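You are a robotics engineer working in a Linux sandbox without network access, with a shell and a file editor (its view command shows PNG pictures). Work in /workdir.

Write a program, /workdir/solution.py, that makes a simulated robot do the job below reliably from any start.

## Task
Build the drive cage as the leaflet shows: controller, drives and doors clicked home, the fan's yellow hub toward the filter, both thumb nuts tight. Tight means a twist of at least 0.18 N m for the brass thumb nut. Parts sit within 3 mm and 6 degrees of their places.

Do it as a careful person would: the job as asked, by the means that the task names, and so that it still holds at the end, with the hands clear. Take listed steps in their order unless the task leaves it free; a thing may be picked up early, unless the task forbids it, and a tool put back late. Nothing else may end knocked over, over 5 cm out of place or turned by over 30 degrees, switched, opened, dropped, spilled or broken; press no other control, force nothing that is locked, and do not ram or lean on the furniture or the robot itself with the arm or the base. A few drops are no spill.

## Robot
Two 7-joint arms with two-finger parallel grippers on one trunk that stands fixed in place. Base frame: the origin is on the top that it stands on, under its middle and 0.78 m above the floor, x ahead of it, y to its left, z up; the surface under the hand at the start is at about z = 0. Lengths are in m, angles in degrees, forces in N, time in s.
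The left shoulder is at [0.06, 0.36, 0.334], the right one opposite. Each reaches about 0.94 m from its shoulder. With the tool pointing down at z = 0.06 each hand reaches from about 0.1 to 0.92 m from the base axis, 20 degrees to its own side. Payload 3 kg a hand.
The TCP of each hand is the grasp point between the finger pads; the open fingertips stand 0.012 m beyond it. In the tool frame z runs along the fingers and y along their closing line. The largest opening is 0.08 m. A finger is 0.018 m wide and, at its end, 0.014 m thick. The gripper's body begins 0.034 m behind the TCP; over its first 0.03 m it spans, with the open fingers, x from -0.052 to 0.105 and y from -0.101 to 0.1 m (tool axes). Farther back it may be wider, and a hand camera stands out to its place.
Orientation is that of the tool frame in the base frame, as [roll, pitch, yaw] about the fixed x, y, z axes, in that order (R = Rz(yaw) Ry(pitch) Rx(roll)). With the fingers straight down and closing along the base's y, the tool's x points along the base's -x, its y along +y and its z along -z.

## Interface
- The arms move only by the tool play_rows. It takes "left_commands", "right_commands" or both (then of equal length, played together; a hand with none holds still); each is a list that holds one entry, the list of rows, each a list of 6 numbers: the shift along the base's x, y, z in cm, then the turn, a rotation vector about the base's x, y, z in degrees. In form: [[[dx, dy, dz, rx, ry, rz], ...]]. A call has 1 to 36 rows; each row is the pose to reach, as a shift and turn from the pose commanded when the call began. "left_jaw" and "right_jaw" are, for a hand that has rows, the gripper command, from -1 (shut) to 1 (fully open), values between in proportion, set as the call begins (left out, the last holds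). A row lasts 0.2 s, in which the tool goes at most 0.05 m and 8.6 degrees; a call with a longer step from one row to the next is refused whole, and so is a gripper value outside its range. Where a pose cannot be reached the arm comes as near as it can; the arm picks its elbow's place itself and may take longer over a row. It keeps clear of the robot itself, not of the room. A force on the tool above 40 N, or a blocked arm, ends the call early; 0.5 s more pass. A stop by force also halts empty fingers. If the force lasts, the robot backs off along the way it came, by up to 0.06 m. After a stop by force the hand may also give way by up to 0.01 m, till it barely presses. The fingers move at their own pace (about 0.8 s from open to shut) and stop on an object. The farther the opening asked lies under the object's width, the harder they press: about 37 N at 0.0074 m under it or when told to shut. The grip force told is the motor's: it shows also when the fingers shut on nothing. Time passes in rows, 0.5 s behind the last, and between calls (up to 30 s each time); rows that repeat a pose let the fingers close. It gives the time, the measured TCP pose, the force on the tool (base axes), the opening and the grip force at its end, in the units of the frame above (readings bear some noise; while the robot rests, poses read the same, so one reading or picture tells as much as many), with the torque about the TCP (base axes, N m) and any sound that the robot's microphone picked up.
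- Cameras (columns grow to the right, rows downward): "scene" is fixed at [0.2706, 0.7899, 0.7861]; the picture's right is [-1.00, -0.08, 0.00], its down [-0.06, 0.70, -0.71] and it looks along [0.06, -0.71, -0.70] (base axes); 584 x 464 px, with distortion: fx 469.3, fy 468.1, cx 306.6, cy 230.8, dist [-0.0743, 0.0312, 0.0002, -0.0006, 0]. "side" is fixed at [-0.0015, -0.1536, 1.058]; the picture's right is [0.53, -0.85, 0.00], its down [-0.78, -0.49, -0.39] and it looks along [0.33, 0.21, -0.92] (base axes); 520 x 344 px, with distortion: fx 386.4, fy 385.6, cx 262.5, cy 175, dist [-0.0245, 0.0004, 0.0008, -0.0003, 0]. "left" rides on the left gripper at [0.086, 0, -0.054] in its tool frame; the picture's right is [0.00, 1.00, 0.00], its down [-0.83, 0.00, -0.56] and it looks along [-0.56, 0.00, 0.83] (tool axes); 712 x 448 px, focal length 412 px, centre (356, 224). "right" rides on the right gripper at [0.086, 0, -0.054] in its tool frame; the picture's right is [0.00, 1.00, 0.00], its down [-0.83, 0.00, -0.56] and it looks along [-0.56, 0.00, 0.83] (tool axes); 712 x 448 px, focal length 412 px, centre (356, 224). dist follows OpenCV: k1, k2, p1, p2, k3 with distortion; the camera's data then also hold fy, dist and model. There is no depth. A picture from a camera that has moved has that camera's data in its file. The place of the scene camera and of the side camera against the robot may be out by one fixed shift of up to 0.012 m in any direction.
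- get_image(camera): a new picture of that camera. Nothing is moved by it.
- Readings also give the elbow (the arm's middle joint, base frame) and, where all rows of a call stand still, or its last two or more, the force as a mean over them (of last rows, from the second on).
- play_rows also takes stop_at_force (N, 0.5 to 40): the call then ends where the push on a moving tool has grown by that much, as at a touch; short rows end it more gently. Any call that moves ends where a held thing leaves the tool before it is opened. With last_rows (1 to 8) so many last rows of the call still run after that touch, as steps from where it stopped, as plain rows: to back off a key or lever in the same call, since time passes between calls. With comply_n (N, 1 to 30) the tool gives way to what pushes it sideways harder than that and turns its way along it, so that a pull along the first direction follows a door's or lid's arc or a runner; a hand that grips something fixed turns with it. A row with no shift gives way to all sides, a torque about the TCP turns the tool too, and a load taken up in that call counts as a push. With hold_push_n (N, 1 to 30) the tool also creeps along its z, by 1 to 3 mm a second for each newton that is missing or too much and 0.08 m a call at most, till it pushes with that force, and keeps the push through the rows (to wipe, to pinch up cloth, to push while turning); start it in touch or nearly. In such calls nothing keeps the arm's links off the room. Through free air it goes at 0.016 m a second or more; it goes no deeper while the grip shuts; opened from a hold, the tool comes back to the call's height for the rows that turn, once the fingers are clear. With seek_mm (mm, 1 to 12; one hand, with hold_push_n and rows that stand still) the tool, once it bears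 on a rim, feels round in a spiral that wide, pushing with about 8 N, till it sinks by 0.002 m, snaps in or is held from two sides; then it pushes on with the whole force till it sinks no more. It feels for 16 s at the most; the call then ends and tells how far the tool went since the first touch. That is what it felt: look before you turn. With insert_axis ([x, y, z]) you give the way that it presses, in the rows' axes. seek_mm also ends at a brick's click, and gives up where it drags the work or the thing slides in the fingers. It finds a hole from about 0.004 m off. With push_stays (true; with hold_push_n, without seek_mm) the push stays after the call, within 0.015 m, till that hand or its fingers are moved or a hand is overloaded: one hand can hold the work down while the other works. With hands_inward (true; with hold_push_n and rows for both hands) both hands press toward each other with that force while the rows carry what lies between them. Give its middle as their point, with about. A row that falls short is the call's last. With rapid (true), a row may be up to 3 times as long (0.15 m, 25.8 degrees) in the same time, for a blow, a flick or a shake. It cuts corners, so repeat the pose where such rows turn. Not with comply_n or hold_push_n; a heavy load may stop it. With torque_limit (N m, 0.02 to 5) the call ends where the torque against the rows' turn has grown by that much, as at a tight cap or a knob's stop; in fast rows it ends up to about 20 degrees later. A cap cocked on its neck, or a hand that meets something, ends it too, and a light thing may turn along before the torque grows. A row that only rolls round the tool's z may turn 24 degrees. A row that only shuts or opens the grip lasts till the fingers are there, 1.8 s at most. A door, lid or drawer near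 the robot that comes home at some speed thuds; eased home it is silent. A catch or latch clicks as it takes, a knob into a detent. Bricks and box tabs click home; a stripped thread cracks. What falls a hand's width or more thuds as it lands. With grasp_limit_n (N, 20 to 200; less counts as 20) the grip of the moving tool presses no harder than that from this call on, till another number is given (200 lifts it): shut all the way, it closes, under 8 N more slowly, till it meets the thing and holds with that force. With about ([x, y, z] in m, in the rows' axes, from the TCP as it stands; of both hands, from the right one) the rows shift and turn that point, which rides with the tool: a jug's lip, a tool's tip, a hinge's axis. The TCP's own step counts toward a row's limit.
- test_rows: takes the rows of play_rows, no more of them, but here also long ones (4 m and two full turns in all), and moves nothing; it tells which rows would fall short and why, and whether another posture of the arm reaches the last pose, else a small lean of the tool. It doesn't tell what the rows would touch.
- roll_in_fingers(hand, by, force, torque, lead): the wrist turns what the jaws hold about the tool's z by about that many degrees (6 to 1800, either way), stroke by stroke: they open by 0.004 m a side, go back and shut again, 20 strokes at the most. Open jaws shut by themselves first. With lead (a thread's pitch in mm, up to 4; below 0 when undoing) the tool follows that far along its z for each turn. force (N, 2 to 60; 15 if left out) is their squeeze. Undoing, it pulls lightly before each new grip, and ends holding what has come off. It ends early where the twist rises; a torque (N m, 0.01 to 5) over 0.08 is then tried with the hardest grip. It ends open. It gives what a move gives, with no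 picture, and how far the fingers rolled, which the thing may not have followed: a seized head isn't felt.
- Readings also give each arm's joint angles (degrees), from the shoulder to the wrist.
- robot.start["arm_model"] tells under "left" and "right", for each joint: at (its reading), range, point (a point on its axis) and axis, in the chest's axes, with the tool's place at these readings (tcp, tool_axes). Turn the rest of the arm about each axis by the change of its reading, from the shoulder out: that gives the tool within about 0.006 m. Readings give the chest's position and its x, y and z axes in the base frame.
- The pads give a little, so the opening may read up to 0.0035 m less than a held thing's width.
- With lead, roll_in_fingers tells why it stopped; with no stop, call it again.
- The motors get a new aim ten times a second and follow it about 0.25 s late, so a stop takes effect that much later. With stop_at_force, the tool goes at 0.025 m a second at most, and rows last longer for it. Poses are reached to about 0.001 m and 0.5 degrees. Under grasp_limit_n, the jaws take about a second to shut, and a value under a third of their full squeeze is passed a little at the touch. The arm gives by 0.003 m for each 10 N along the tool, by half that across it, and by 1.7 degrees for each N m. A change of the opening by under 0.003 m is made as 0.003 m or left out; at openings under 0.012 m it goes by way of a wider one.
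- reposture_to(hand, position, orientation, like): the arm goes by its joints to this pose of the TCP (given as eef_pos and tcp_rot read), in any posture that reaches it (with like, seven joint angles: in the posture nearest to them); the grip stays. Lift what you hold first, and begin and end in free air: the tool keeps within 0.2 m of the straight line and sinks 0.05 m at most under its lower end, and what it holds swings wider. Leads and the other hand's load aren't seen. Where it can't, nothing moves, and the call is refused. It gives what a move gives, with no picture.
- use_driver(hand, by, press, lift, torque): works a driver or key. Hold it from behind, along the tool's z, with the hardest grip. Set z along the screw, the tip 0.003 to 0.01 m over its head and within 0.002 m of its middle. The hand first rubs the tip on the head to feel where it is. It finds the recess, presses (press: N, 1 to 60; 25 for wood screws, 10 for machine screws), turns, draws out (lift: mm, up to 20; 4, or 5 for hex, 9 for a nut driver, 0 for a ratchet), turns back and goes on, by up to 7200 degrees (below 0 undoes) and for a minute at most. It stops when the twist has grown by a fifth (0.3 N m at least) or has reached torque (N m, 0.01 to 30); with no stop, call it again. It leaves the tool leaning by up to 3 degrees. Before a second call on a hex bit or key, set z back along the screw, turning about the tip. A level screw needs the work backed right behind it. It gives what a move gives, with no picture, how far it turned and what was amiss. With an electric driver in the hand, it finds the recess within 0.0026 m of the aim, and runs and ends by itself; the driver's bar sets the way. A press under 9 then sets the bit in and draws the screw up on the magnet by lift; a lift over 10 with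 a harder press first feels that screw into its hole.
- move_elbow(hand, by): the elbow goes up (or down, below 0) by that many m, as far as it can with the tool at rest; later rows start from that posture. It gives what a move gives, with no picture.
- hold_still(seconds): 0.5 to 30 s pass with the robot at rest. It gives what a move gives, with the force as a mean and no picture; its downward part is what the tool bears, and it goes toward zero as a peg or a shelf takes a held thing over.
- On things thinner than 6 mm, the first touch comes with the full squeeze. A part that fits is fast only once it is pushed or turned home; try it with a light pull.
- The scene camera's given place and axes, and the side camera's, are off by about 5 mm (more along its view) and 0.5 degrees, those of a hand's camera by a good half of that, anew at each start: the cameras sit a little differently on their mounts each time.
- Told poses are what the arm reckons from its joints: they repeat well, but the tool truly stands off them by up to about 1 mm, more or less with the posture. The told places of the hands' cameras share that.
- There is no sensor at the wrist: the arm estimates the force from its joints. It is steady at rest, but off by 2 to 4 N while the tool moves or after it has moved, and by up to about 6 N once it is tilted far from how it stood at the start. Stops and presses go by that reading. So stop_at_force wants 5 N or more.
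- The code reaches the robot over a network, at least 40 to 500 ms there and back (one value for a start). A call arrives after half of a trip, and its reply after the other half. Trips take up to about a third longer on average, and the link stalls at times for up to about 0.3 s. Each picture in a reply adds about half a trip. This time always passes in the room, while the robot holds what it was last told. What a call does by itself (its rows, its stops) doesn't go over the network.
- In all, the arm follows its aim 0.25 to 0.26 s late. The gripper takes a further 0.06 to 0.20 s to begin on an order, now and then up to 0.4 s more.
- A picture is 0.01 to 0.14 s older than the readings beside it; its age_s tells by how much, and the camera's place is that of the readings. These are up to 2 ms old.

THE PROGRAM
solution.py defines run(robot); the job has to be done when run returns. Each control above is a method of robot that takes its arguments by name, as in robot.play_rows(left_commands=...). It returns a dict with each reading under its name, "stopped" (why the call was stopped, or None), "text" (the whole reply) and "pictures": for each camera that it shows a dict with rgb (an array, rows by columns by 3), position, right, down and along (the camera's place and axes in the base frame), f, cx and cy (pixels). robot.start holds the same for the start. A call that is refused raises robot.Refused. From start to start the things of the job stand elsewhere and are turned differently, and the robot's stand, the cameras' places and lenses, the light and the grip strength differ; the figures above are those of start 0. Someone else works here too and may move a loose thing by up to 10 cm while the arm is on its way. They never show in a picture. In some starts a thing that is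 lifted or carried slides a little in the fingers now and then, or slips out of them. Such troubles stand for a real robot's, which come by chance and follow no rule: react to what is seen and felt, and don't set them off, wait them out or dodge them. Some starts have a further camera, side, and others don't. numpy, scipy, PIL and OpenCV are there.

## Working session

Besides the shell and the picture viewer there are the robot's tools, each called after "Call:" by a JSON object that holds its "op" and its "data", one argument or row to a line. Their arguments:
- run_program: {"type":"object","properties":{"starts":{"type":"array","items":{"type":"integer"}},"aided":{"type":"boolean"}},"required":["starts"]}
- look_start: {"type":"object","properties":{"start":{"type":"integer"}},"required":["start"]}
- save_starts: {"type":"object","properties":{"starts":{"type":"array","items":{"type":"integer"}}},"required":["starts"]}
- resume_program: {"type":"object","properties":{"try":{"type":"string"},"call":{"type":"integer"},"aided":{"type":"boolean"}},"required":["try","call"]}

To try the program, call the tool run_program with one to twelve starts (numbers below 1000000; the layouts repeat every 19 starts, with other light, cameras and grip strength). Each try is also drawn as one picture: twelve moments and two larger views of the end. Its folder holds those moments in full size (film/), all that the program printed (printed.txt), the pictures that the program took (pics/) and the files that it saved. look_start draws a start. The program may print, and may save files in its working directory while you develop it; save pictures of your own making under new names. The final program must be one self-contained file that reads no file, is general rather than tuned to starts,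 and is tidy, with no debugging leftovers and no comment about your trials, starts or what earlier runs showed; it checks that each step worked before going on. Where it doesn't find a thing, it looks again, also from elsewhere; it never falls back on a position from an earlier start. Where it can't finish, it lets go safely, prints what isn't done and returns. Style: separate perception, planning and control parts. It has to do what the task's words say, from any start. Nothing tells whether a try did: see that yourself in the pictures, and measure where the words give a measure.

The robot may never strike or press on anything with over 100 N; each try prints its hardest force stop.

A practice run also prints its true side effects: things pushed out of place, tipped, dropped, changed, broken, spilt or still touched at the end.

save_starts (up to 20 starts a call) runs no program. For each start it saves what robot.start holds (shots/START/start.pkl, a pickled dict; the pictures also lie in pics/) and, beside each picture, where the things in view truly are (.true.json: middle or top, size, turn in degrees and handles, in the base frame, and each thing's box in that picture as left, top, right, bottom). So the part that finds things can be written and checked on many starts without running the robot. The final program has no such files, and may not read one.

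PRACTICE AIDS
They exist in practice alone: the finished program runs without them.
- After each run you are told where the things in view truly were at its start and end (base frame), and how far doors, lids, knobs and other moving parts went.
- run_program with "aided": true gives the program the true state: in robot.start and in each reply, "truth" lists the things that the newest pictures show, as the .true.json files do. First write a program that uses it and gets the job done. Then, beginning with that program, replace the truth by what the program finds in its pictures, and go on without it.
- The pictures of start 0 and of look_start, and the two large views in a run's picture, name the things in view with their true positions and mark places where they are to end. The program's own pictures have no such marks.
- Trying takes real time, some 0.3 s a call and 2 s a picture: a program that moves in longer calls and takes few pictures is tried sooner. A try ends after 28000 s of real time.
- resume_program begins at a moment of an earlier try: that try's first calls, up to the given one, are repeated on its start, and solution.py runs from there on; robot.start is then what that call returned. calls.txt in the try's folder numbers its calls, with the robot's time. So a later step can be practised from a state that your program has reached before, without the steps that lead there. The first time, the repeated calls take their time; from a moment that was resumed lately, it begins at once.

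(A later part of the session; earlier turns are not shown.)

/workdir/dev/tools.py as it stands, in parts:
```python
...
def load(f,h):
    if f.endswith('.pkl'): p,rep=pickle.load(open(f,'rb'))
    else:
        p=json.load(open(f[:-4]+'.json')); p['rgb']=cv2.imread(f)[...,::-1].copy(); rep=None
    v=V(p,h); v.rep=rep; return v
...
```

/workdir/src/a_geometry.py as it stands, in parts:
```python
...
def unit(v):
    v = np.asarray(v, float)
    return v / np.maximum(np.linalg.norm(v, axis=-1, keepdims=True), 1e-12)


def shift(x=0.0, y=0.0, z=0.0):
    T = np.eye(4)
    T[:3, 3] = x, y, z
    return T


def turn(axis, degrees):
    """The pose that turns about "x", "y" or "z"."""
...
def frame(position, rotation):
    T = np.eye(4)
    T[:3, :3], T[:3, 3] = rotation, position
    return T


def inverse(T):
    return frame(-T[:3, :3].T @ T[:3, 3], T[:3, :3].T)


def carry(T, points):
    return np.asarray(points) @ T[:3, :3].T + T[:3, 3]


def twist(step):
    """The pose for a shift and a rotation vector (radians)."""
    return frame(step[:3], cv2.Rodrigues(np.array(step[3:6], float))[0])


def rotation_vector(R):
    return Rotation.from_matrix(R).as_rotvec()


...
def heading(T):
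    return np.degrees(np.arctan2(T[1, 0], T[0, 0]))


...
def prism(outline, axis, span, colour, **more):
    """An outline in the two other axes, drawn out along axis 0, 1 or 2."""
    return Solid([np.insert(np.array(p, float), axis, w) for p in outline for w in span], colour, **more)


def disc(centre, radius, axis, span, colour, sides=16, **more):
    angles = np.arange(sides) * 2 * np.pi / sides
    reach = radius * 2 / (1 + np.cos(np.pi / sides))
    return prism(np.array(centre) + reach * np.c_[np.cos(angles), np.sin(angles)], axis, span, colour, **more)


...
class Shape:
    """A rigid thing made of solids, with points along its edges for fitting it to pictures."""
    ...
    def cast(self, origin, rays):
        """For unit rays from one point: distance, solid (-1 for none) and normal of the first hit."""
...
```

View /workdir/v/a.png

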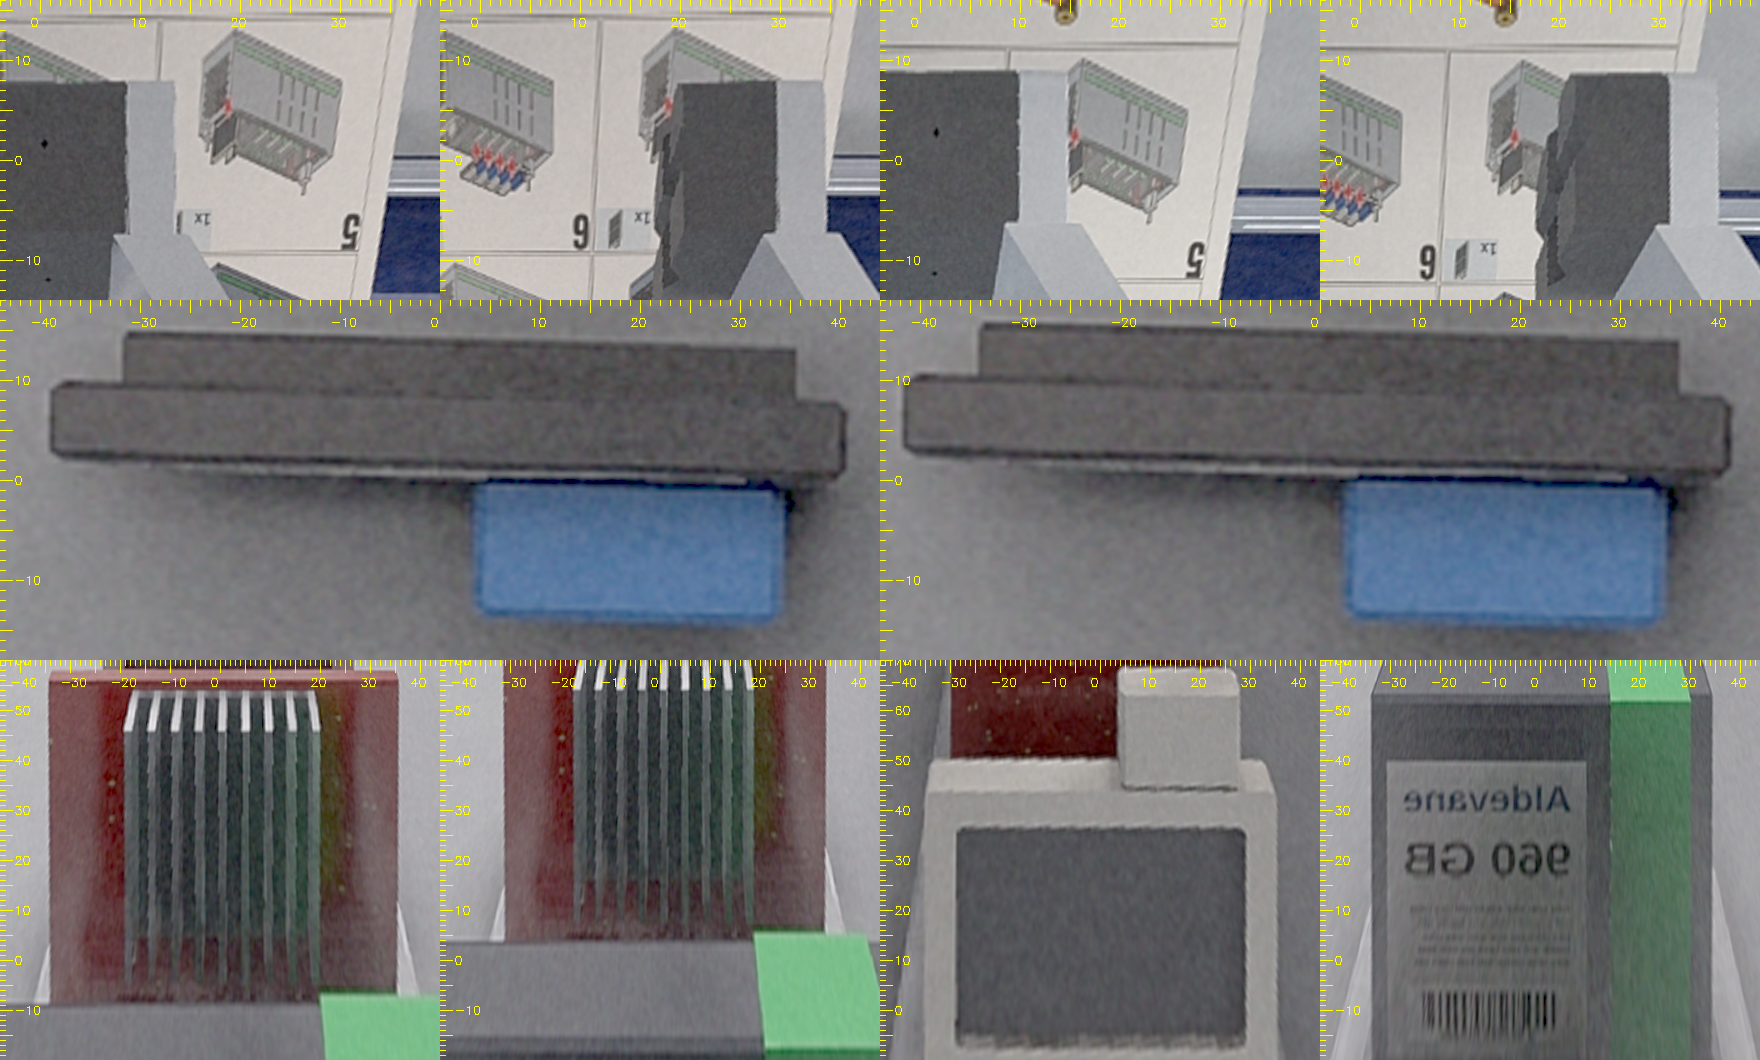

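```bash
cd /workdir; cat > src/b_shapes.py <<'E'


# --- The shapes. The cage's x runs from the controller to the filter, its y to the studs' side and
# --- its z up from the table. Each part has the cage's axes when it is in place.

COLOURS = {  # as an upward face looks where the table shows as TABLE_GREY
    "black": (42, 41, 42), "slate": (60, 59, 65), "green": (48, 150, 62), "red": (140, 30, 25),
    "yellow": (180, 150, 15), "white": (165, 162, 155), "blue": (45, 90, 170), "orange": (190, 80, 25),
    "brass": (165, 125, 35), "steel": (95, 105, 130), "silver": (150, 152, 160), "grey": (128, 128, 130),
    "tan": (130, 117, 92), "shade": (14, 18, 17), "finger": (200, 205, 210),
}
TABLE_GREY = 102.0
RIM, POST_TOP, STUD_TOP = 128.0, 135.0, 156.0
STUDS = ((-100.0, 22.0), (100.0, 22.0))
BAYS = (-50.0, -26.0, -2.0, 22.0)
GUIDES = [(-76.0, 2.2, "red")] + [(x, 7.6, "green") for x in BAYS] + [(52.0, 15.6, "yellow"), (80.0, 5.6, "white")]


def cage_shape():
    solids = [box(pm(104), pm(38), (10, 18), "shade", plain=True), box(pm(124), pm(52), (0, 10), "tan", plain=True)]
    for s in (-1, 1):
        solids += [box(pm(106), (38 * s, 40 * s), (10, RIM - 0.4), "steel"),
                   box((104 * s, 106 * s), pm(38), (10, RIM - 0.4), "steel"),
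                   prism([(35.4 * s, 122), (35.4 * s, 126), (37.4 * s, RIM), (40.1 * s, RIM), (40.1 * s, 126.5),
                          (38 * s, 122)], 0, pm(94), "black"),
                   box(pm(94), (37.8 * s, 38 * s), (18, 122), "shade", plain=True)]
        for (x, width, colour), t in itertools.product(GUIDES, (-1, 1)):
            inner, outer = x + t * width / 2, x + t * (width / 2 + 3.2)
            solids.append(prism([(inner, 95), (inner, RIM - 2.6), (inner + 2.2 * t, RIM - 0.4), (outer, RIM - 1.4),
                                 (outer, 95)], 1, (31 * s, 35.6 * s), colour))
    for x, y in STUDS:
        solids += [box((x - 7, x + 7), (y - 9, y + 9), (105, POST_TOP), "steel", bevel=0.8),
                   disc((x, y), 3, 2, (POST_TOP, STUD_TOP), "silver", sides=8, plain=True)]
    return Shape(solids, spacing=2.5)


def fingers_shape(gap):
    """Both fingers in the tool frame at an opening."""
    solids = []
    for s in (-1, 1):
        face = gap / MM / 2
        solids += [box(pm(8.0), (s * (face + 0.6), s * (face + 8.6)), (-6.5, 9.5), "black"),
                   box(pm(8.0), (s * (face + 8.6), s * (face + 13.4)), (-6.5, 9.5), "finger"),
                   prism([(s * (face + 7), -6.5), (s * (face + 14), -6.5), (s * (face + 26), -24),
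                          (s * (face + 26), -36), (s * (face + 16), -36), (s * (face + 16), -22)],
                         0, pm(10.5), "finger", plain=True)]
    return Shape(solids, spacing=1.0)


CAGE = cage_shape()
SHAPES = {
    "controller": Shape([box((-4, -2.4), pm(35), pm(55), "red"),
                         box((-2.4, 4), pm(19.5), (3, 52.5), "slate", plain=True)]),
    "drive": Shape([box(pm(3.5), pm(35), pm(50), "slate", bevel=1.0),
                    box(pm(3.6), (-30, -14), (-46, 50.1), "green")]),
    "fan": Shape([box(pm(7.5), pm(35), pm(35), "slate", bevel=0.5),
                  disc((0, 0), 13, 0, (7, 7.6), "yellow")]),
    "filter": Shape([box(pm(2.5), pm(35), (-64, 46), "white", bevel=0.5),
                     box(pm(2.5), (-28, -4), (46, 64), "white", bevel=0.8),
                     box(pm(2.55), pm(29), (-6, 40), "slate", plain=True),
                     box(pm(2.55), pm(29), (-58, -12), "slate", plain=True)]),
    "door": Shape([box(pm(11), pm(40), (-9, -1), "black", bevel=1.0),
                   box(pm(3.5), pm(33.8), (-14.5, -9), "black"),
                   box(pm(4), (-34.5, -3.5), (-1, 14.5), "blue", bevel=1.0)]),
    "bar": Shape([box(pm(110), pm(9), pm(4), "orange", bevel=0.3)]
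                 + [disc((x, 0), 3.5, 2, pm(4.02), "shade", sides=12) for x in pm(100)]),
    "nut": Shape([disc((0, 0), 12.7, 2, (-2.5, 6.5), "brass", sides=20),
                  disc((0, 0), 6, 2, (-6.5, -2.5), "brass", sides=12, plain=True),
                  disc((0, 0), 3, 2, (6, 6.52), "shade", sides=12)]),
}
E
cat > src/c_edges.py <<'E'


# ======================================================================================
# Perception
# ======================================================================================

class Picture:
    """A hand camera's picture, balanced on the table's grey, with the pose of the tool that took it."""

    def __init__(self, data, hand, tool, gap):
        self.hand, self.tool, self.gap = hand, tool, gap
        self.focal, self.centre = data["f"], np.array([data["cx"], data["cy"]]) - 0.5
        rgb = cv2.GaussianBlur(np.asarray(data["rgb"], np.float32), (0, 0), 0.6)
        self.size = np.array(rgb.shape[1::-1])
        pixels = rgb[::4, ::4].reshape(-1, 3)
        level = pixels.mean(1)
        neutral = pixels[(np.ptp(pixels, axis=1) < 0.3 * level) & (level > 0.6 * np.median(level))]
        self.rgb = rgb * (TABLE_GREY / np.median(neutral if len(neutral) > 200 else pixels, axis=0))
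        self.rgb = self.rgb.astype(np.float32)

    def project(self, points):
        """Pixels of points in the camera's frame."""
        return self.focal * points[..., :2] / np.maximum(points[..., 2:], 1e-4) + self.centre

    def rays(self, pixels):
        flat = (np.asarray(pixels, float) - self.centre) / self.focal
        return unit(np.concatenate([flat, np.ones(flat.shape[:-1] + (1,))], -1))

    def shows(self, pixels, border=0):
        return np.all((pixels >= border) & (pixels <= self.size - 1 - border), axis=-1)


class Sight:
    """A picture with its camera's pose, the way up and the other bodies (shape, pose), all in one frame."""

    def __init__(self, picture, camera, others=(), up=(0.0, 0.0, 1.0)):
        self.picture, self.camera, self.others, self.up = picture, camera, list(others), np.array(up)

    def render(self, bodies, pixels):
        """Distance, body, solid and expected colour at each pixel; what hits no body shows the table."""
        rays = self.picture.rays(pixels) @ self.camera[:3, :3].T
        depth, body, solid = np.full(len(rays), np.inf), np.full(len(rays), -1), np.full(len(rays), -1)
        colour = np.full((len(rays), 3), TABLE_GREY)
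        for index, (shape, pose) in enumerate(bodies):
            origin, local = carry(inverse(pose), self.camera[:3, 3]), rays @ pose[:3, :3]
            to_centre = shape.centre - origin
            near = np.flatnonzero(to_centre @ to_centre - np.maximum(local @ to_centre, 0) ** 2 <= shape.radius ** 2)
            if not len(near):
                continue
            distance, which, normal = shape.cast(origin, local[near])
            hit = distance < depth[near]
            upward = normal[hit] @ (self.up @ pose[:3, :3])
            palette = np.array([COLOURS[s.colour] for s in shape.solids], float)
            colour[near[hit]] = palette[which[hit]] * (0.58 + 0.42 * np.clip(upward, -0.3, 1))[:, None]
            depth[near[hit]], body[near[hit]], solid[near[hit]] = distance[hit], index, which[hit]
        return depth, body, solid, colour


class Outline:
    """The edges of a shape that should show in a sight, each with the step in colour to look for."""

    LEAST_STEP = 26.0

    def __init__(self, shape, pose, sight):
        self.sight = sight
        picture, to_camera = sight.picture, inverse(sight.camera) @ pose
        eye = inverse(to_camera)[:3, 3]
        view = unit(shape.points - eye)
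        facing_a, facing_b = (np.sum(side * view, 1) < 0 for side in (shape.side_a, shape.side_b))
        outward = unit(np.cross(shape.tangents, view))
        outward *= np.sign(np.sum(outward * (shape.side_a + shape.side_b), 1))[:, None]
        rounding = shape.bevels[:, None] * (outward - shape.side_a - shape.side_b)
        contour = facing_a != facing_b
        points = shape.points + np.where(contour[:, None], rounding, 0)
        local = carry(to_camera, points)
        ids = np.flatnonzero((contour | (facing_a & facing_b & (shape.bevels < 0.4 * MM))) & (local[:, 2] > 0.02)
                             & (np.abs(np.sum(view * shape.tangents, 1)) < 0.97)
                             & picture.shows(picture.project(local), 4))
        sharp = carry(to_camera, shape.points[ids])
        pixels = picture.project(sharp)
        along = unit(picture.project(sharp + 1e-4 * shape.tangents[ids] @ to_camera[:3, :3].T) - pixels)
        across = along[:, ::-1] * [1, -1]
        depth, body, solid, colour = (
            a.reshape((4, len(ids)) + a.shape[1:]) for a in sight.render(
                [(shape, pose)] + sight.others, np.vstack([pixels + k * across for k in (-1.6, -0.05, 0.05, 1.6)])))
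        distance = np.linalg.norm(sharp, axis=1)
        own = (body == 0) & (solid == shape.owners[ids]) & (np.abs(depth - distance) < 2 * MM)
        hidden = ((body != 0) & (depth < distance - 2 * MM)).any(0)
        step = colour[3] - colour[0]
        strength = np.linalg.norm(step, axis=1)
        keep = (own[1] | own[2]) & ~hidden & (strength > self.LEAST_STEP) & (
            np.sum((colour[2] - colour[1]) * step, 1) > 0.5 * strength ** 2)
        self.ids, self.points, self.across = ids[keep], points[ids[keep]], across[keep]
        self.direction, self.strength = unit(step[keep]).astype(np.float32), strength[keep]
        edges = shape.owners[self.ids] * 10000 + shape.faces[self.ids] @ [100, 1]
        _, edge, counts = np.unique(edges, return_inverse=True, return_counts=True)
        self.share = 1 / np.maximum(1, counts[edge] / 4)  # points of one edge share its errors
        self.found = self.weight = None

    def pixels(self, pose):
        return self.sight.picture.project(carry(inverse(self.sight.camera) @ pose, self.points))

    def search(self, pose, radius):
        """Finds each edge point in the picture, within `radius` pixels across the edge."""
        pixels = self.pixels(pose)
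        self.found, self.weight = pixels, np.zeros(len(pixels))
        if not len(pixels):
            return
        offsets = np.arange(-radius - 1.5, radius + 1.51, 0.5)
        line = pixels[:, None] + offsets[:, None] * self.across[:, None]
        profile = 0
        for k in (-1.5, 0, 1.5):
            at = (line + k * self.across[:, None, ::-1] * [1, -1]).astype(np.float32)
            profile = profile + cv2.remap(self.sight.picture.rgb, at[..., 0], at[..., 1], cv2.INTER_CUBIC,
                                          borderMode=cv2.BORDER_REPLICATE) / 3
        level = np.einsum("nsc,nc->ns", profile, self.direction)
        slope = level[:, 4:] - level[:, :-4]
        left, middle, right = slope[:, :-2], slope[:, 1:-1], slope[:, 2:]
        places = offsets[3:-3]
        merit = np.minimum(middle / self.strength[:, None], 0.6) * np.exp(-0.5 * (places / radius) ** 2)
        merit[(middle < left) | (middle <= right) | (middle < 7)] = 0
        rows, best = np.arange(len(pixels)), merit.argmax(1)
        a, b, c = left[rows, best], middle[rows, best], right[rows, best]
        offset = places[best] + 0.25 * np.clip((c - a) / np.maximum(2 * b - a - c, 1e-6), -1, 1)
        self.found = pixels + offset[:, None] * self.across
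        self.weight = np.where(merit[rows, best] > 0, np.clip(b / 30, 0, 1) ** 2, 0)

    def misses(self, pose):
        return np.sum((self.found - self.pixels(pose)) * self.across, 1)

    def equations(self, pose, scale):
        """Misses in pixels, their robust weights, the points, and how a shift of a point changes its miss."""
        world, camera = carry(pose, self.points), self.sight.camera
        local = carry(inverse(camera), world)
        depth = np.maximum(local[:, 2:], 1e-3)
        pull = np.c_[self.across, -np.sum(self.across * local[:, :2], 1) / depth[:, 0]] * self.sight.picture.focal / depth
        miss = self.misses(pose)
        weight = self.weight * self.share / (1 + (miss / scale) ** 2) ** 2 / max(0.5, scale / 2) ** 2
        return miss, weight, world, pull @ camera[:3, :3].T

    def matched(self, pose, within=1.2):
        return (self.weight > 0) & (np.abs(self.misses(pose)) < within)


class Fit:
    """A fitted pose, the share of expected edge points that the pictures bear out, and their number."""

    def __init__(self, pose, outlines, information):
        self.pose, self.outlines = pose, outlines
        matched = [o.matched(pose) for o in outlines]
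        self.count = int(sum(m.sum() for m in matched))
        self.support = self.count / max(1, sum(len(m) for m in matched))
        self.spread = np.sqrt(np.diag(np.linalg.inv(information)))


def fit_pose(shape, pose, sights, slack, radii=(6, 3, 2), prior=None):
    """Fits a pose to the sights' edges. `slack` is how far it may be from the prior: three shifts in mm
    and three turns in degrees, along the frame's axes."""
    prior = pose if prior is None else prior
    stiffness = np.diag(1 / np.r_[np.array(slack[:3]) * MM, np.radians(slack[3:])] ** 2)
    information, outlines = stiffness, []
    for radius in radii:
        outlines = [Outline(shape, pose, sight) for sight in sights]
        for outline in outlines:
            outline.search(pose, radius)
        for scale in (radius, radius / 2, radius / 2, radius / 2.5):
            information = stiffness.copy()
            drive = stiffness @ np.r_[prior[:3, 3] - pose[:3, 3], rotation_vector(prior[:3, :3] @ pose[:3, :3].T)]
            for outline in outlines:
                miss, weight, world, pull = outline.equations(pose, scale)
                rows = np.c_[pull, np.cross(world - pose[:3, 3], pull)]
                information += rows.T @ (rows * weight[:, None])
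                drive += rows.T @ (miss * weight)
            step = np.linalg.solve(information, drive)
            pose = frame(pose[:3, 3] + step[:3], twist(step)[:3, :3] @ pose[:3, :3])
    return Fit(pose, outlines, information)


def fit_mount(mount, told, pictures, cage=None, radii=(5, 3, 2, 2)):
    """Fits where a camera sits on its hand, from the fingers in its pictures and, if given, the cage.
    Returns the mount and the cage's pose."""
    stiffness = np.diag(1 / np.r_[[4 * MM] * 3, np.radians([0.3] * 3), [0.1, 0.1, 1.5 * MM],
                                  np.radians([0.2, 0.2, 30])] ** 2)
    level = np.eye(4) if cage is None else shift(*cage[:2, 3]) @ turn("z", heading(cage))
    pose = level if cage is None else cage
    openings = {round(p.gap, 2): p for p in pictures}.values()
    for radius in radii:
        hands = [Outline(fingers_shape(p.gap), np.eye(4), Sight(p, mount, up=(0, 0, -1))) for p in openings]
        views = [] if cage is None else [
            Outline(CAGE, pose, Sight(p, p.tool @ mount, [(fingers_shape(p.gap), p.tool)])) for p in pictures]
        for outline in hands + views:
            outline.search(pose if outline in views else np.eye(4), radius)
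        for scale in (radius, radius / 2, radius / 2, radius / 2.5):
            information = stiffness.copy()
            drive = stiffness @ np.concatenate([
                np.r_[a[:3, 3] - b[:3, 3], rotation_vector(a[:3, :3] @ b[:3, :3].T)]
                for a, b in ((told, mount), (level, pose))])
            for outline in hands + views:
                on_cage = outline in views
                tool = outline.sight.picture.tool if on_cage else np.eye(4)
                outline.sight.camera = tool @ mount
                miss, weight, world, pull = outline.equations(pose if on_cage else np.eye(4), scale)
                lever = np.cross(world - outline.sight.camera[:3, 3], pull)
                rows = np.c_[-pull @ tool[:3, :3], -lever @ tool[:3, :3],
                             on_cage * np.c_[pull, np.cross(world - pose[:3, 3], pull)]]
                weight = weight * (0.02 if on_cage else 1.0)  # the arm's own errors enter the cage's views
                information += rows.T @ (rows * weight[:, None])
                drive += rows.T @ (miss * weight)
            step = np.linalg.solve(information, drive)
            mount, pose = (frame(T[:3, 3] + s[:3], twist(s)[:3, :3] @ T[:3, :3])
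                           for T, s in ((mount, step[:6]), (pose, step[6:])))
    return mount, pose
E
cat > dev/lib.py <<'E'
import glob, pickle, json, sys, os
for _f in sorted(glob.glob('/workdir/src/*.py')): exec(compile(open(_f).read(), _f, 'exec'), globals())
np.set_printoptions(precision=2, suppress=True, linewidth=170)
def told_camera(d):
    U,_,W=np.linalg.svd(np.array([d['right'],d['down'],d['along']],float).T); return frame(d['position'],U@W)
def tool_of(rep,hand): return frame(rep[hand+'_eef_pos'],Rotation.from_euler('xyz',rep[hand+'_tcp_rot'],degrees=True).as_matrix())
def told_mount(st,hand): return inverse(tool_of(st,hand))@told_camera(st['pictures'][hand])
ST0=pickle.load(open('/workdir/shots/0/start.pkl','rb'))
def loadp(f,hand,M0=None):
    d,rep=pickle.load(open(f,'rb')); M0=told_mount(ST0,hand) if M0 is None else M0
    p=Picture(d,hand,told_camera(d)@inverse(M0),rep[hand+'_finger_gap']); p.rep=rep; return p
def show(outlines,poses,s=2,crop=True,gamma=1.5):
    o=outlines[0]; im=(255*np.clip(o.sight.picture.rgb/255,0,1)**(1/gamma)).astype(np.uint8)[...,::-1]
    im=cv2.resize(im,None,fx=s,fy=s,interpolation=cv2.INTER_CUBIC); al=[]
    for o,T in zip(outlines,poses):
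        px=o.pixels(T); m=o.matched(T); al.append(px)
        for u,g in zip((px+.5)*s-.5,m): cv2.circle(im,tuple(np.round(u*8).astype(int)),8,(0,255,255) if g else (255,0,255),-1,cv2.LINE_AA,3)
    al=np.vstack(al)
    if crop and len(al):
        lo=np.maximum((al.min(0)-20)*s,0).astype(int); hi=((al.max(0)+20)*s).astype(int); im=im[lo[1]:hi[1],lo[0]:hi[0]]
    return cv2.rotate(im,cv2.ROTATE_180)
def sheet(ims,out,width=1800):
    rows=[];cur=[];w=0
    for i in ims:
        if w+i.shape[1]>width and cur: rows.append(cur);cur=[];w=0
        cur.append(i[:,:width]);w+=i.shape[1]
    rows.append(cur)
    R=[]
    for r in rows:
        H=max(i.shape[0] for i in r); x=np.hstack([cv2.copyMakeBorder(i,0,H-i.shape[0],0,0,0) for i in r]); R.append(cv2.copyMakeBorder(x,0,0,0,width-x.shape[1],0))
    cv2.imwrite(out,np.vstack(R))
def pr(T): return f"{T[:3,3]*1e3} {Rotation.from_matrix(T[:3,:3]).as_euler('xyz',degrees=True)}"
def face_fit(shape,items,sd=0.7,group=None):
    """items: list of (pose, [outlines]); every pose is free (6 dof, loose); returns plane shifts in mm"""
    keys={}
    for i,s in enumerate(shape.solids):
        for k in range(len(s.normals)): keys[(i,k)]=group(i,s,k) if group else (i,k)
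    names=sorted(set(keys.values()),key=str); col={n:j for j,n in enumerate(names)}; n=len(names)
    N=n+6*len(items); H=np.zeros((N,N)); g=np.zeros(N); H[:n,:n]+=np.eye(n)/(sd*MM)**2; H0=np.diag(H)[:n].copy()
    for j,(T,os_) in enumerate(items):
        H[n+6*j:n+6*j+6,n+6*j:n+6*j+6]+=np.diag(1/np.r_[[2*MM]*3,np.radians([1]*3)]**2)
        for o in os_:
            miss,w,X,pull=o.equations(T,1.5); J=np.zeros((len(miss),N)); J[:,n+6*j:n+6*j+6]=np.c_[pull,np.cross(X-T[:3,3],pull)]
            pl=pull@T[:3,:3]
            for r,i in enumerate(o.ids):
                A=np.linalg.inv(np.array([shape.side_a[i],shape.side_b[i],shape.tangents[i]])); d=pl[r]@A
                for c in (0,1): J[r,col[keys[(shape.owners[i],shape.faces[i,c])]]]+=d[c]
            H+=J.T@(J*w[:,None]); g+=J.T@(miss*w)
    x=np.linalg.solve(H,g); s=np.sqrt(np.diag(np.linalg.inv(H)))
    for nm,j in col.items():
        if s[j]>0.9*sd*MM: continue
        if group: print('   ',nm,'%+.2f (%.2f)'%(x[j]/MM,s[j]/MM))
        else:
            so=shape.solids[nm[0]]; print('   ',nm[0],so.colour,so.normals[nm[1]],'%.2f -> %.2f (%.2f)'%(so.offsets[nm[1]]/MM,(so.offsets[nm[1]]+x[j])/MM,s[j]/MM))
E
cat > /tmp/a.py <<'E'
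exec(open('/workdir/dev/lib.py').read())
import time
ims=[];M={};items=[];fit_items=[]
for hand in HANDS:
    h=hand[0]; M0=told_mount(ST0,hand)
    jaws=[loadp(f'runs/004_start0/{h}jaw{k}.pkl',hand) for k in (19,20,22)]
    cg=[loadp(f'runs/004_start0/{h}cage{k}.pkl',hand) for k in range(15)]
    m,_=fit_mount(M0,M0,jaws+cg[:1],None,(24,12,6,3,2)); print(hand,'fingers',pr(inverse(M0)@m))
    C=shift(.34,.13)@turn('z',-90); t=time.time()
    m,C=fit_mount(m,M0,jaws+cg,C); print('both',pr(inverse(M0)@m),'cage',pr(C),time.time()-t); M[hand]=m
    for p in cg:
        f=fit_pose(CAGE,C,[Sight(p,p.tool@m,[(fingers_shape(p.gap),p.tool)])],(5,5,5,.3,.3,2),(3,2)); items.append((f.pose,f.outlines))
        if hand=='left': print('  ',pr(f.pose),round(f.support,2),f.count)
    ims.append(show(items[-2][1],[items[-2][0]]))
    os_=[]
    for p in jaws+cg[:1]:
        o=Outline(fingers_shape(p.gap),np.eye(4),Sight(p,m,up=(0,0,-1))); o.search(np.eye(4),3); os_.append(o)
    ims+= [show([o],[np.eye(4)]) for o in os_[1:3]]; fit_items.append((np.eye(4),os_[:2]+os_[3:]))
pickle.dump(M,open('dev/mount0.pkl','wb'))
face_fit(fingers_shape(0.04),fit_items)
def grp(i,s,k):
    n=s.normals[k]*np.array([np.sign(s.centre[0]) if s.colour in('steel','black') else 1,np.sign(s.centre[1]) or 1,1]); n=tuple(np.round(n,1)+0)
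    if s.colour in('red','green','yellow','white'):
        if abs(n[0])==1: return (s.colour,'x%.0f'%(s.centre[0]/MM),float(n[0]),round(float(s.offsets[k]*n[0]/MM),1))
        return ('guide',abs(float(n[0])),float(n[1]),float(n[2]),len([1 for q in s.normals[:k] if abs(q[0])==abs(s.normals[k][0]) and abs(q[2]-s.normals[k][2])<1e-6])*0, 'in' if s.normals[k][0]*(min(GUIDES,key=lambda g:abs(g[0]*MM-s.centre[0]))[0]*MM-s.centre[0])>0 else 'out')
    return (s.colour,round(float(abs(s.centre[0])/MM)),tuple(map(float,n)),round(float(s.offsets[k]/MM),1))
face_fit(CAGE,items,group=grp)
sheet(ims[:3],'v/a.png')
E
python3 /tmp/a.py
```

```text
left fingers [3.74 0.4  4.89] [ 0.06 -0.07 -0.15]
both [2.97 1.26 4.46] [ 0.64  0.3  -0.23] cage [339.96 130.26  -1.51] [ -0.06   0.03 -89.78] 2.5018274784088135
   [338.31 130.56  -2.94] [ -0.37   0.03 -89.87] 0.72 580
   [339.13 130.51  -1.99] [ -0.72   0.15 -89.78] 0.67 711
   [339.89 130.36  -1.38] [ -0.7    0.15 -89.75] 0.67 671
   [339.07 131.27  -2.79] [ -0.52   0.53 -89.81] 0.72 732
   [339.75 131.76  -2.81] [ -0.05   0.38 -89.84] 0.79 635
   [340.2  129.57  -3.03] [  0.16   0.23 -89.75] 0.76 629
   [339.79 130.41  -2.19] [ -0.49   0.44 -89.84] 0.73 726
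   [338.6  130.09  -2.27] [ -0.79  -0.25 -89.8 ] 0.65 653
   [339.95 128.86  -2.92] [ -0.04  -0.54 -89.82] 0.78 629
   [339.74 131.31  -2.6 ] [ -0.14  -0.17 -89.74] 0.71 591
   [339.94 130.81  -1.51] [ -0.5   -0.14 -89.69] 0.64 637
   [338.52 130.29  -2.13] [ -0.82   0.07 -89.83] 0.72 604
   [338.8  130.46  -1.29] [ -0.87   0.3  -89.72] 0.63 465
   [338.98 130.33  -1.81] [ -0.87   0.18 -89.82] 0.64 658
   [339.8  130.05  -2.28] [ -0.67   0.14 -89.83] 0.69 499
right fingers [-4.49  4.28  1.18] [-0.22  0.39 -0.6 ]
both [-5.2   5.52  0.57] [ 0.49  0.79 -0.55] cage [339.68 130.94  -0.91] [ -0.04   0.03 -89.42] 2.2944321632385254
    0 black [-1.  0.  0.] 8.00 -> 7.68 (0.37)
    0 black [ 0. -1.  0.] 28.60 -> 28.98 (0.18)
    0 black [ 0.  0. -1.] 6.50 -> 6.69 (0.27)
    0 black [0. 0. 1.] 9.50 -> 9.48 (0.24)
    0 black [0. 1. 0.] -20.60 -> -20.71 (0.17)
    0 black [1. 0. 0.] 8.00 -> 7.90 (0.16)
    1 finger [ 0. -1.  0.] 33.40 -> 33.71 (0.18)
    1 finger [0. 0. 1.] 9.50 -> 9.61 (0.26)
    1 finger [0. 1. 0.] -28.60 -> -28.94 (0.15)
    1 finger [1. 0. 0.] 8.00 -> 7.96 (0.27)
    3 black [-1.  0.  0.] 8.00 -> 7.72 (0.33)
    3 black [ 0. -1.  0.] -20.60 -> -20.45 (0.12)
    3 black [ 0.  0. -1.] 6.50 -> 6.52 (0.12)
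    3 black [0. 0. 1.] 9.50 -> 9.25 (0.20)
    3 black [0. 1. 0.] 28.60 -> 28.62 (0.09)
    3 black [1. 0. 0.] 8.00 -> 7.97 (0.13)
    4 finger [ 0. -1.  0.] -28.60 -> -28.61 (0.08)
    4 finger [0. 0. 1.] 9.50 -> 9.38 (0.24)
    4 finger [0. 1. 0.] 33.40 -> 33.47 (0.09)
    4 finger [1. 0. 0.] 8.00 -> 7.98 (0.13)
    ('black', 0, (0.0, -0.7, 0.7), 64.1) +0.35 (0.17)
    ('black', 0, (0.0, -1.0, 0.0), -35.4) -0.08 (0.04)
    ('black', 0, (0.0, 0.0, -1.0), -122.0) -0.14 (0.29)
    ('black', 0, (0.0, 0.0, 0.0), 94.0) -0.09 (0.05)
    ('black', 0, (0.0, 0.0, 1.0), 128.0) -0.16 (0.22)
    ('black', 0, (0.0, 0.9, -0.4), -17.2) +0.11 (0.15)
    ('black', 0, (0.0, 1.0, 0.0), 40.1) -0.18 (0.04)
    ('green', 'x-21', -1.0, -22.2) -0.03 (0.04)
    ('green', 'x-21', 1.0, -19.0) -0.02 (0.04)
    ('green', 'x-31', -1.0, -33.0) -0.08 (0.05)
    ('green', 'x-31', 1.0, -29.8) -0.03 (0.04)
    ('green', 'x-45', -1.0, -46.2) -0.04 (0.04)
    ('green', 'x-45', 1.0, -43.0) -0.02 (0.04)
    ('green', 'x-55', -1.0, -57.0) -0.04 (0.05)
    ('green', 'x-55', 1.0, -53.8) +0.00 (0.04)
    ('green', 'x-7', -1.0, -9.0) -0.01 (0.04)
    ('green', 'x-7', 1.0, -5.8) -0.03 (0.04)
    ('green', 'x17', -1.0, 15.0) -0.02 (0.04)
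    ('green', 'x17', 1.0, 18.2) -0.01 (0.04)
    ('green', 'x27', -1.0, 25.8) -0.02 (0.04)
    ('green', 'x27', 1.0, 29.0) -0.06 (0.04)
    ('green', 'x3', -1.0, 1.8) +0.00 (0.03)
    ('green', 'x3', 1.0, 5.0) +0.02 (0.04)
    ('guide', 0.0, -1.0, 0.0, 0, 'out') +0.22 (0.02)
    ('guide', 0.0, 0.0, -1.0, 0, 'out') +0.60 (0.29)
    ('guide', 0.0, 1.0, 0.0, 0, 'out') -0.11 (0.02)
    ('guide', 0.7, 0.0, 0.7, 0, 'in') +0.20 (0.15)
    ('guide', 0.7, 0.0, 0.7, 0, 'out') +0.54 (0.15)
    ('red', 'x-73', -1.0, -74.9) -0.11 (0.06)
    ('red', 'x-73', 1.0, -71.7) -0.01 (0.04)
    ('red', 'x-79', -1.0, -80.3) -0.05 (0.06)
    ('red', 'x-79', 1.0, -77.1) +0.00 (0.04)
    ('steel', 0, (0.0, -1.0, 0.0), -38.0) -0.21 (0.04)
    ('steel', 0, (0.0, 0.0, -1.0), -10.0) -0.28 (0.61)
    ('steel', 0, (0.0, 0.0, 0.0), 106.0) -0.03 (0.09)
    ('steel', 0, (0.0, 0.0, 1.0), 127.6) -1.00 (0.24)
    ('steel', 0, (0.0, 1.0, 0.0), 40.0) -0.05 (0.04)
    ('steel', 100, (-1.0, 0.0, 0.0), -93.0) -0.31 (0.17)
    ('steel', 100, (0.0, -1.0, 0.0), -13.0) +0.04 (0.09)
    ('steel', 100, (0.0, 0.0, 1.0), 135.0) +0.79 (0.24)
    ('steel', 100, (0.0, 1.0, 0.0), 31.0) +0.05 (0.06)
    ('steel', 100, (1.0, 0.0, 0.0), 107.0) -0.84 (0.11)
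    ('steel', 105, (-1.0, 0.0, 0.0), -104.0) -0.13 (0.07)
    ('steel', 105, (0.0, -1.0, 0.0), 38.0) +0.17 (0.48)
    ('steel', 105, (0.0, 0.0, 1.0), 127.6) -0.46 (0.24)
    ('steel', 105, (0.0, 1.0, 0.0), 38.0) +0.32 (0.50)
    ('steel', 105, (1.0, 0.0, 0.0), 106.0) -0.09 (0.07)
    ('white', 'x76', -1.0, 74.0) +0.00 (0.04)
    ('white', 'x76', 1.0, 77.2) -0.11 (0.05)
    ('white', 'x84', -1.0, 82.8) +0.05 (0.04)
    ('white', 'x84', 1.0, 86.0) -0.11 (0.05)
    ('yellow', 'x43', -1.0, 41.0) -0.01 (0.04)
    ('yellow', 'x43', 1.0, 44.2) -0.04 (0.04)
    ('yellow', 'x61', -1.0, 59.8) +0.03 (0.04)
    ('yellow', 'x61', 1.0, 63.0) -0.10 (0.05)
```

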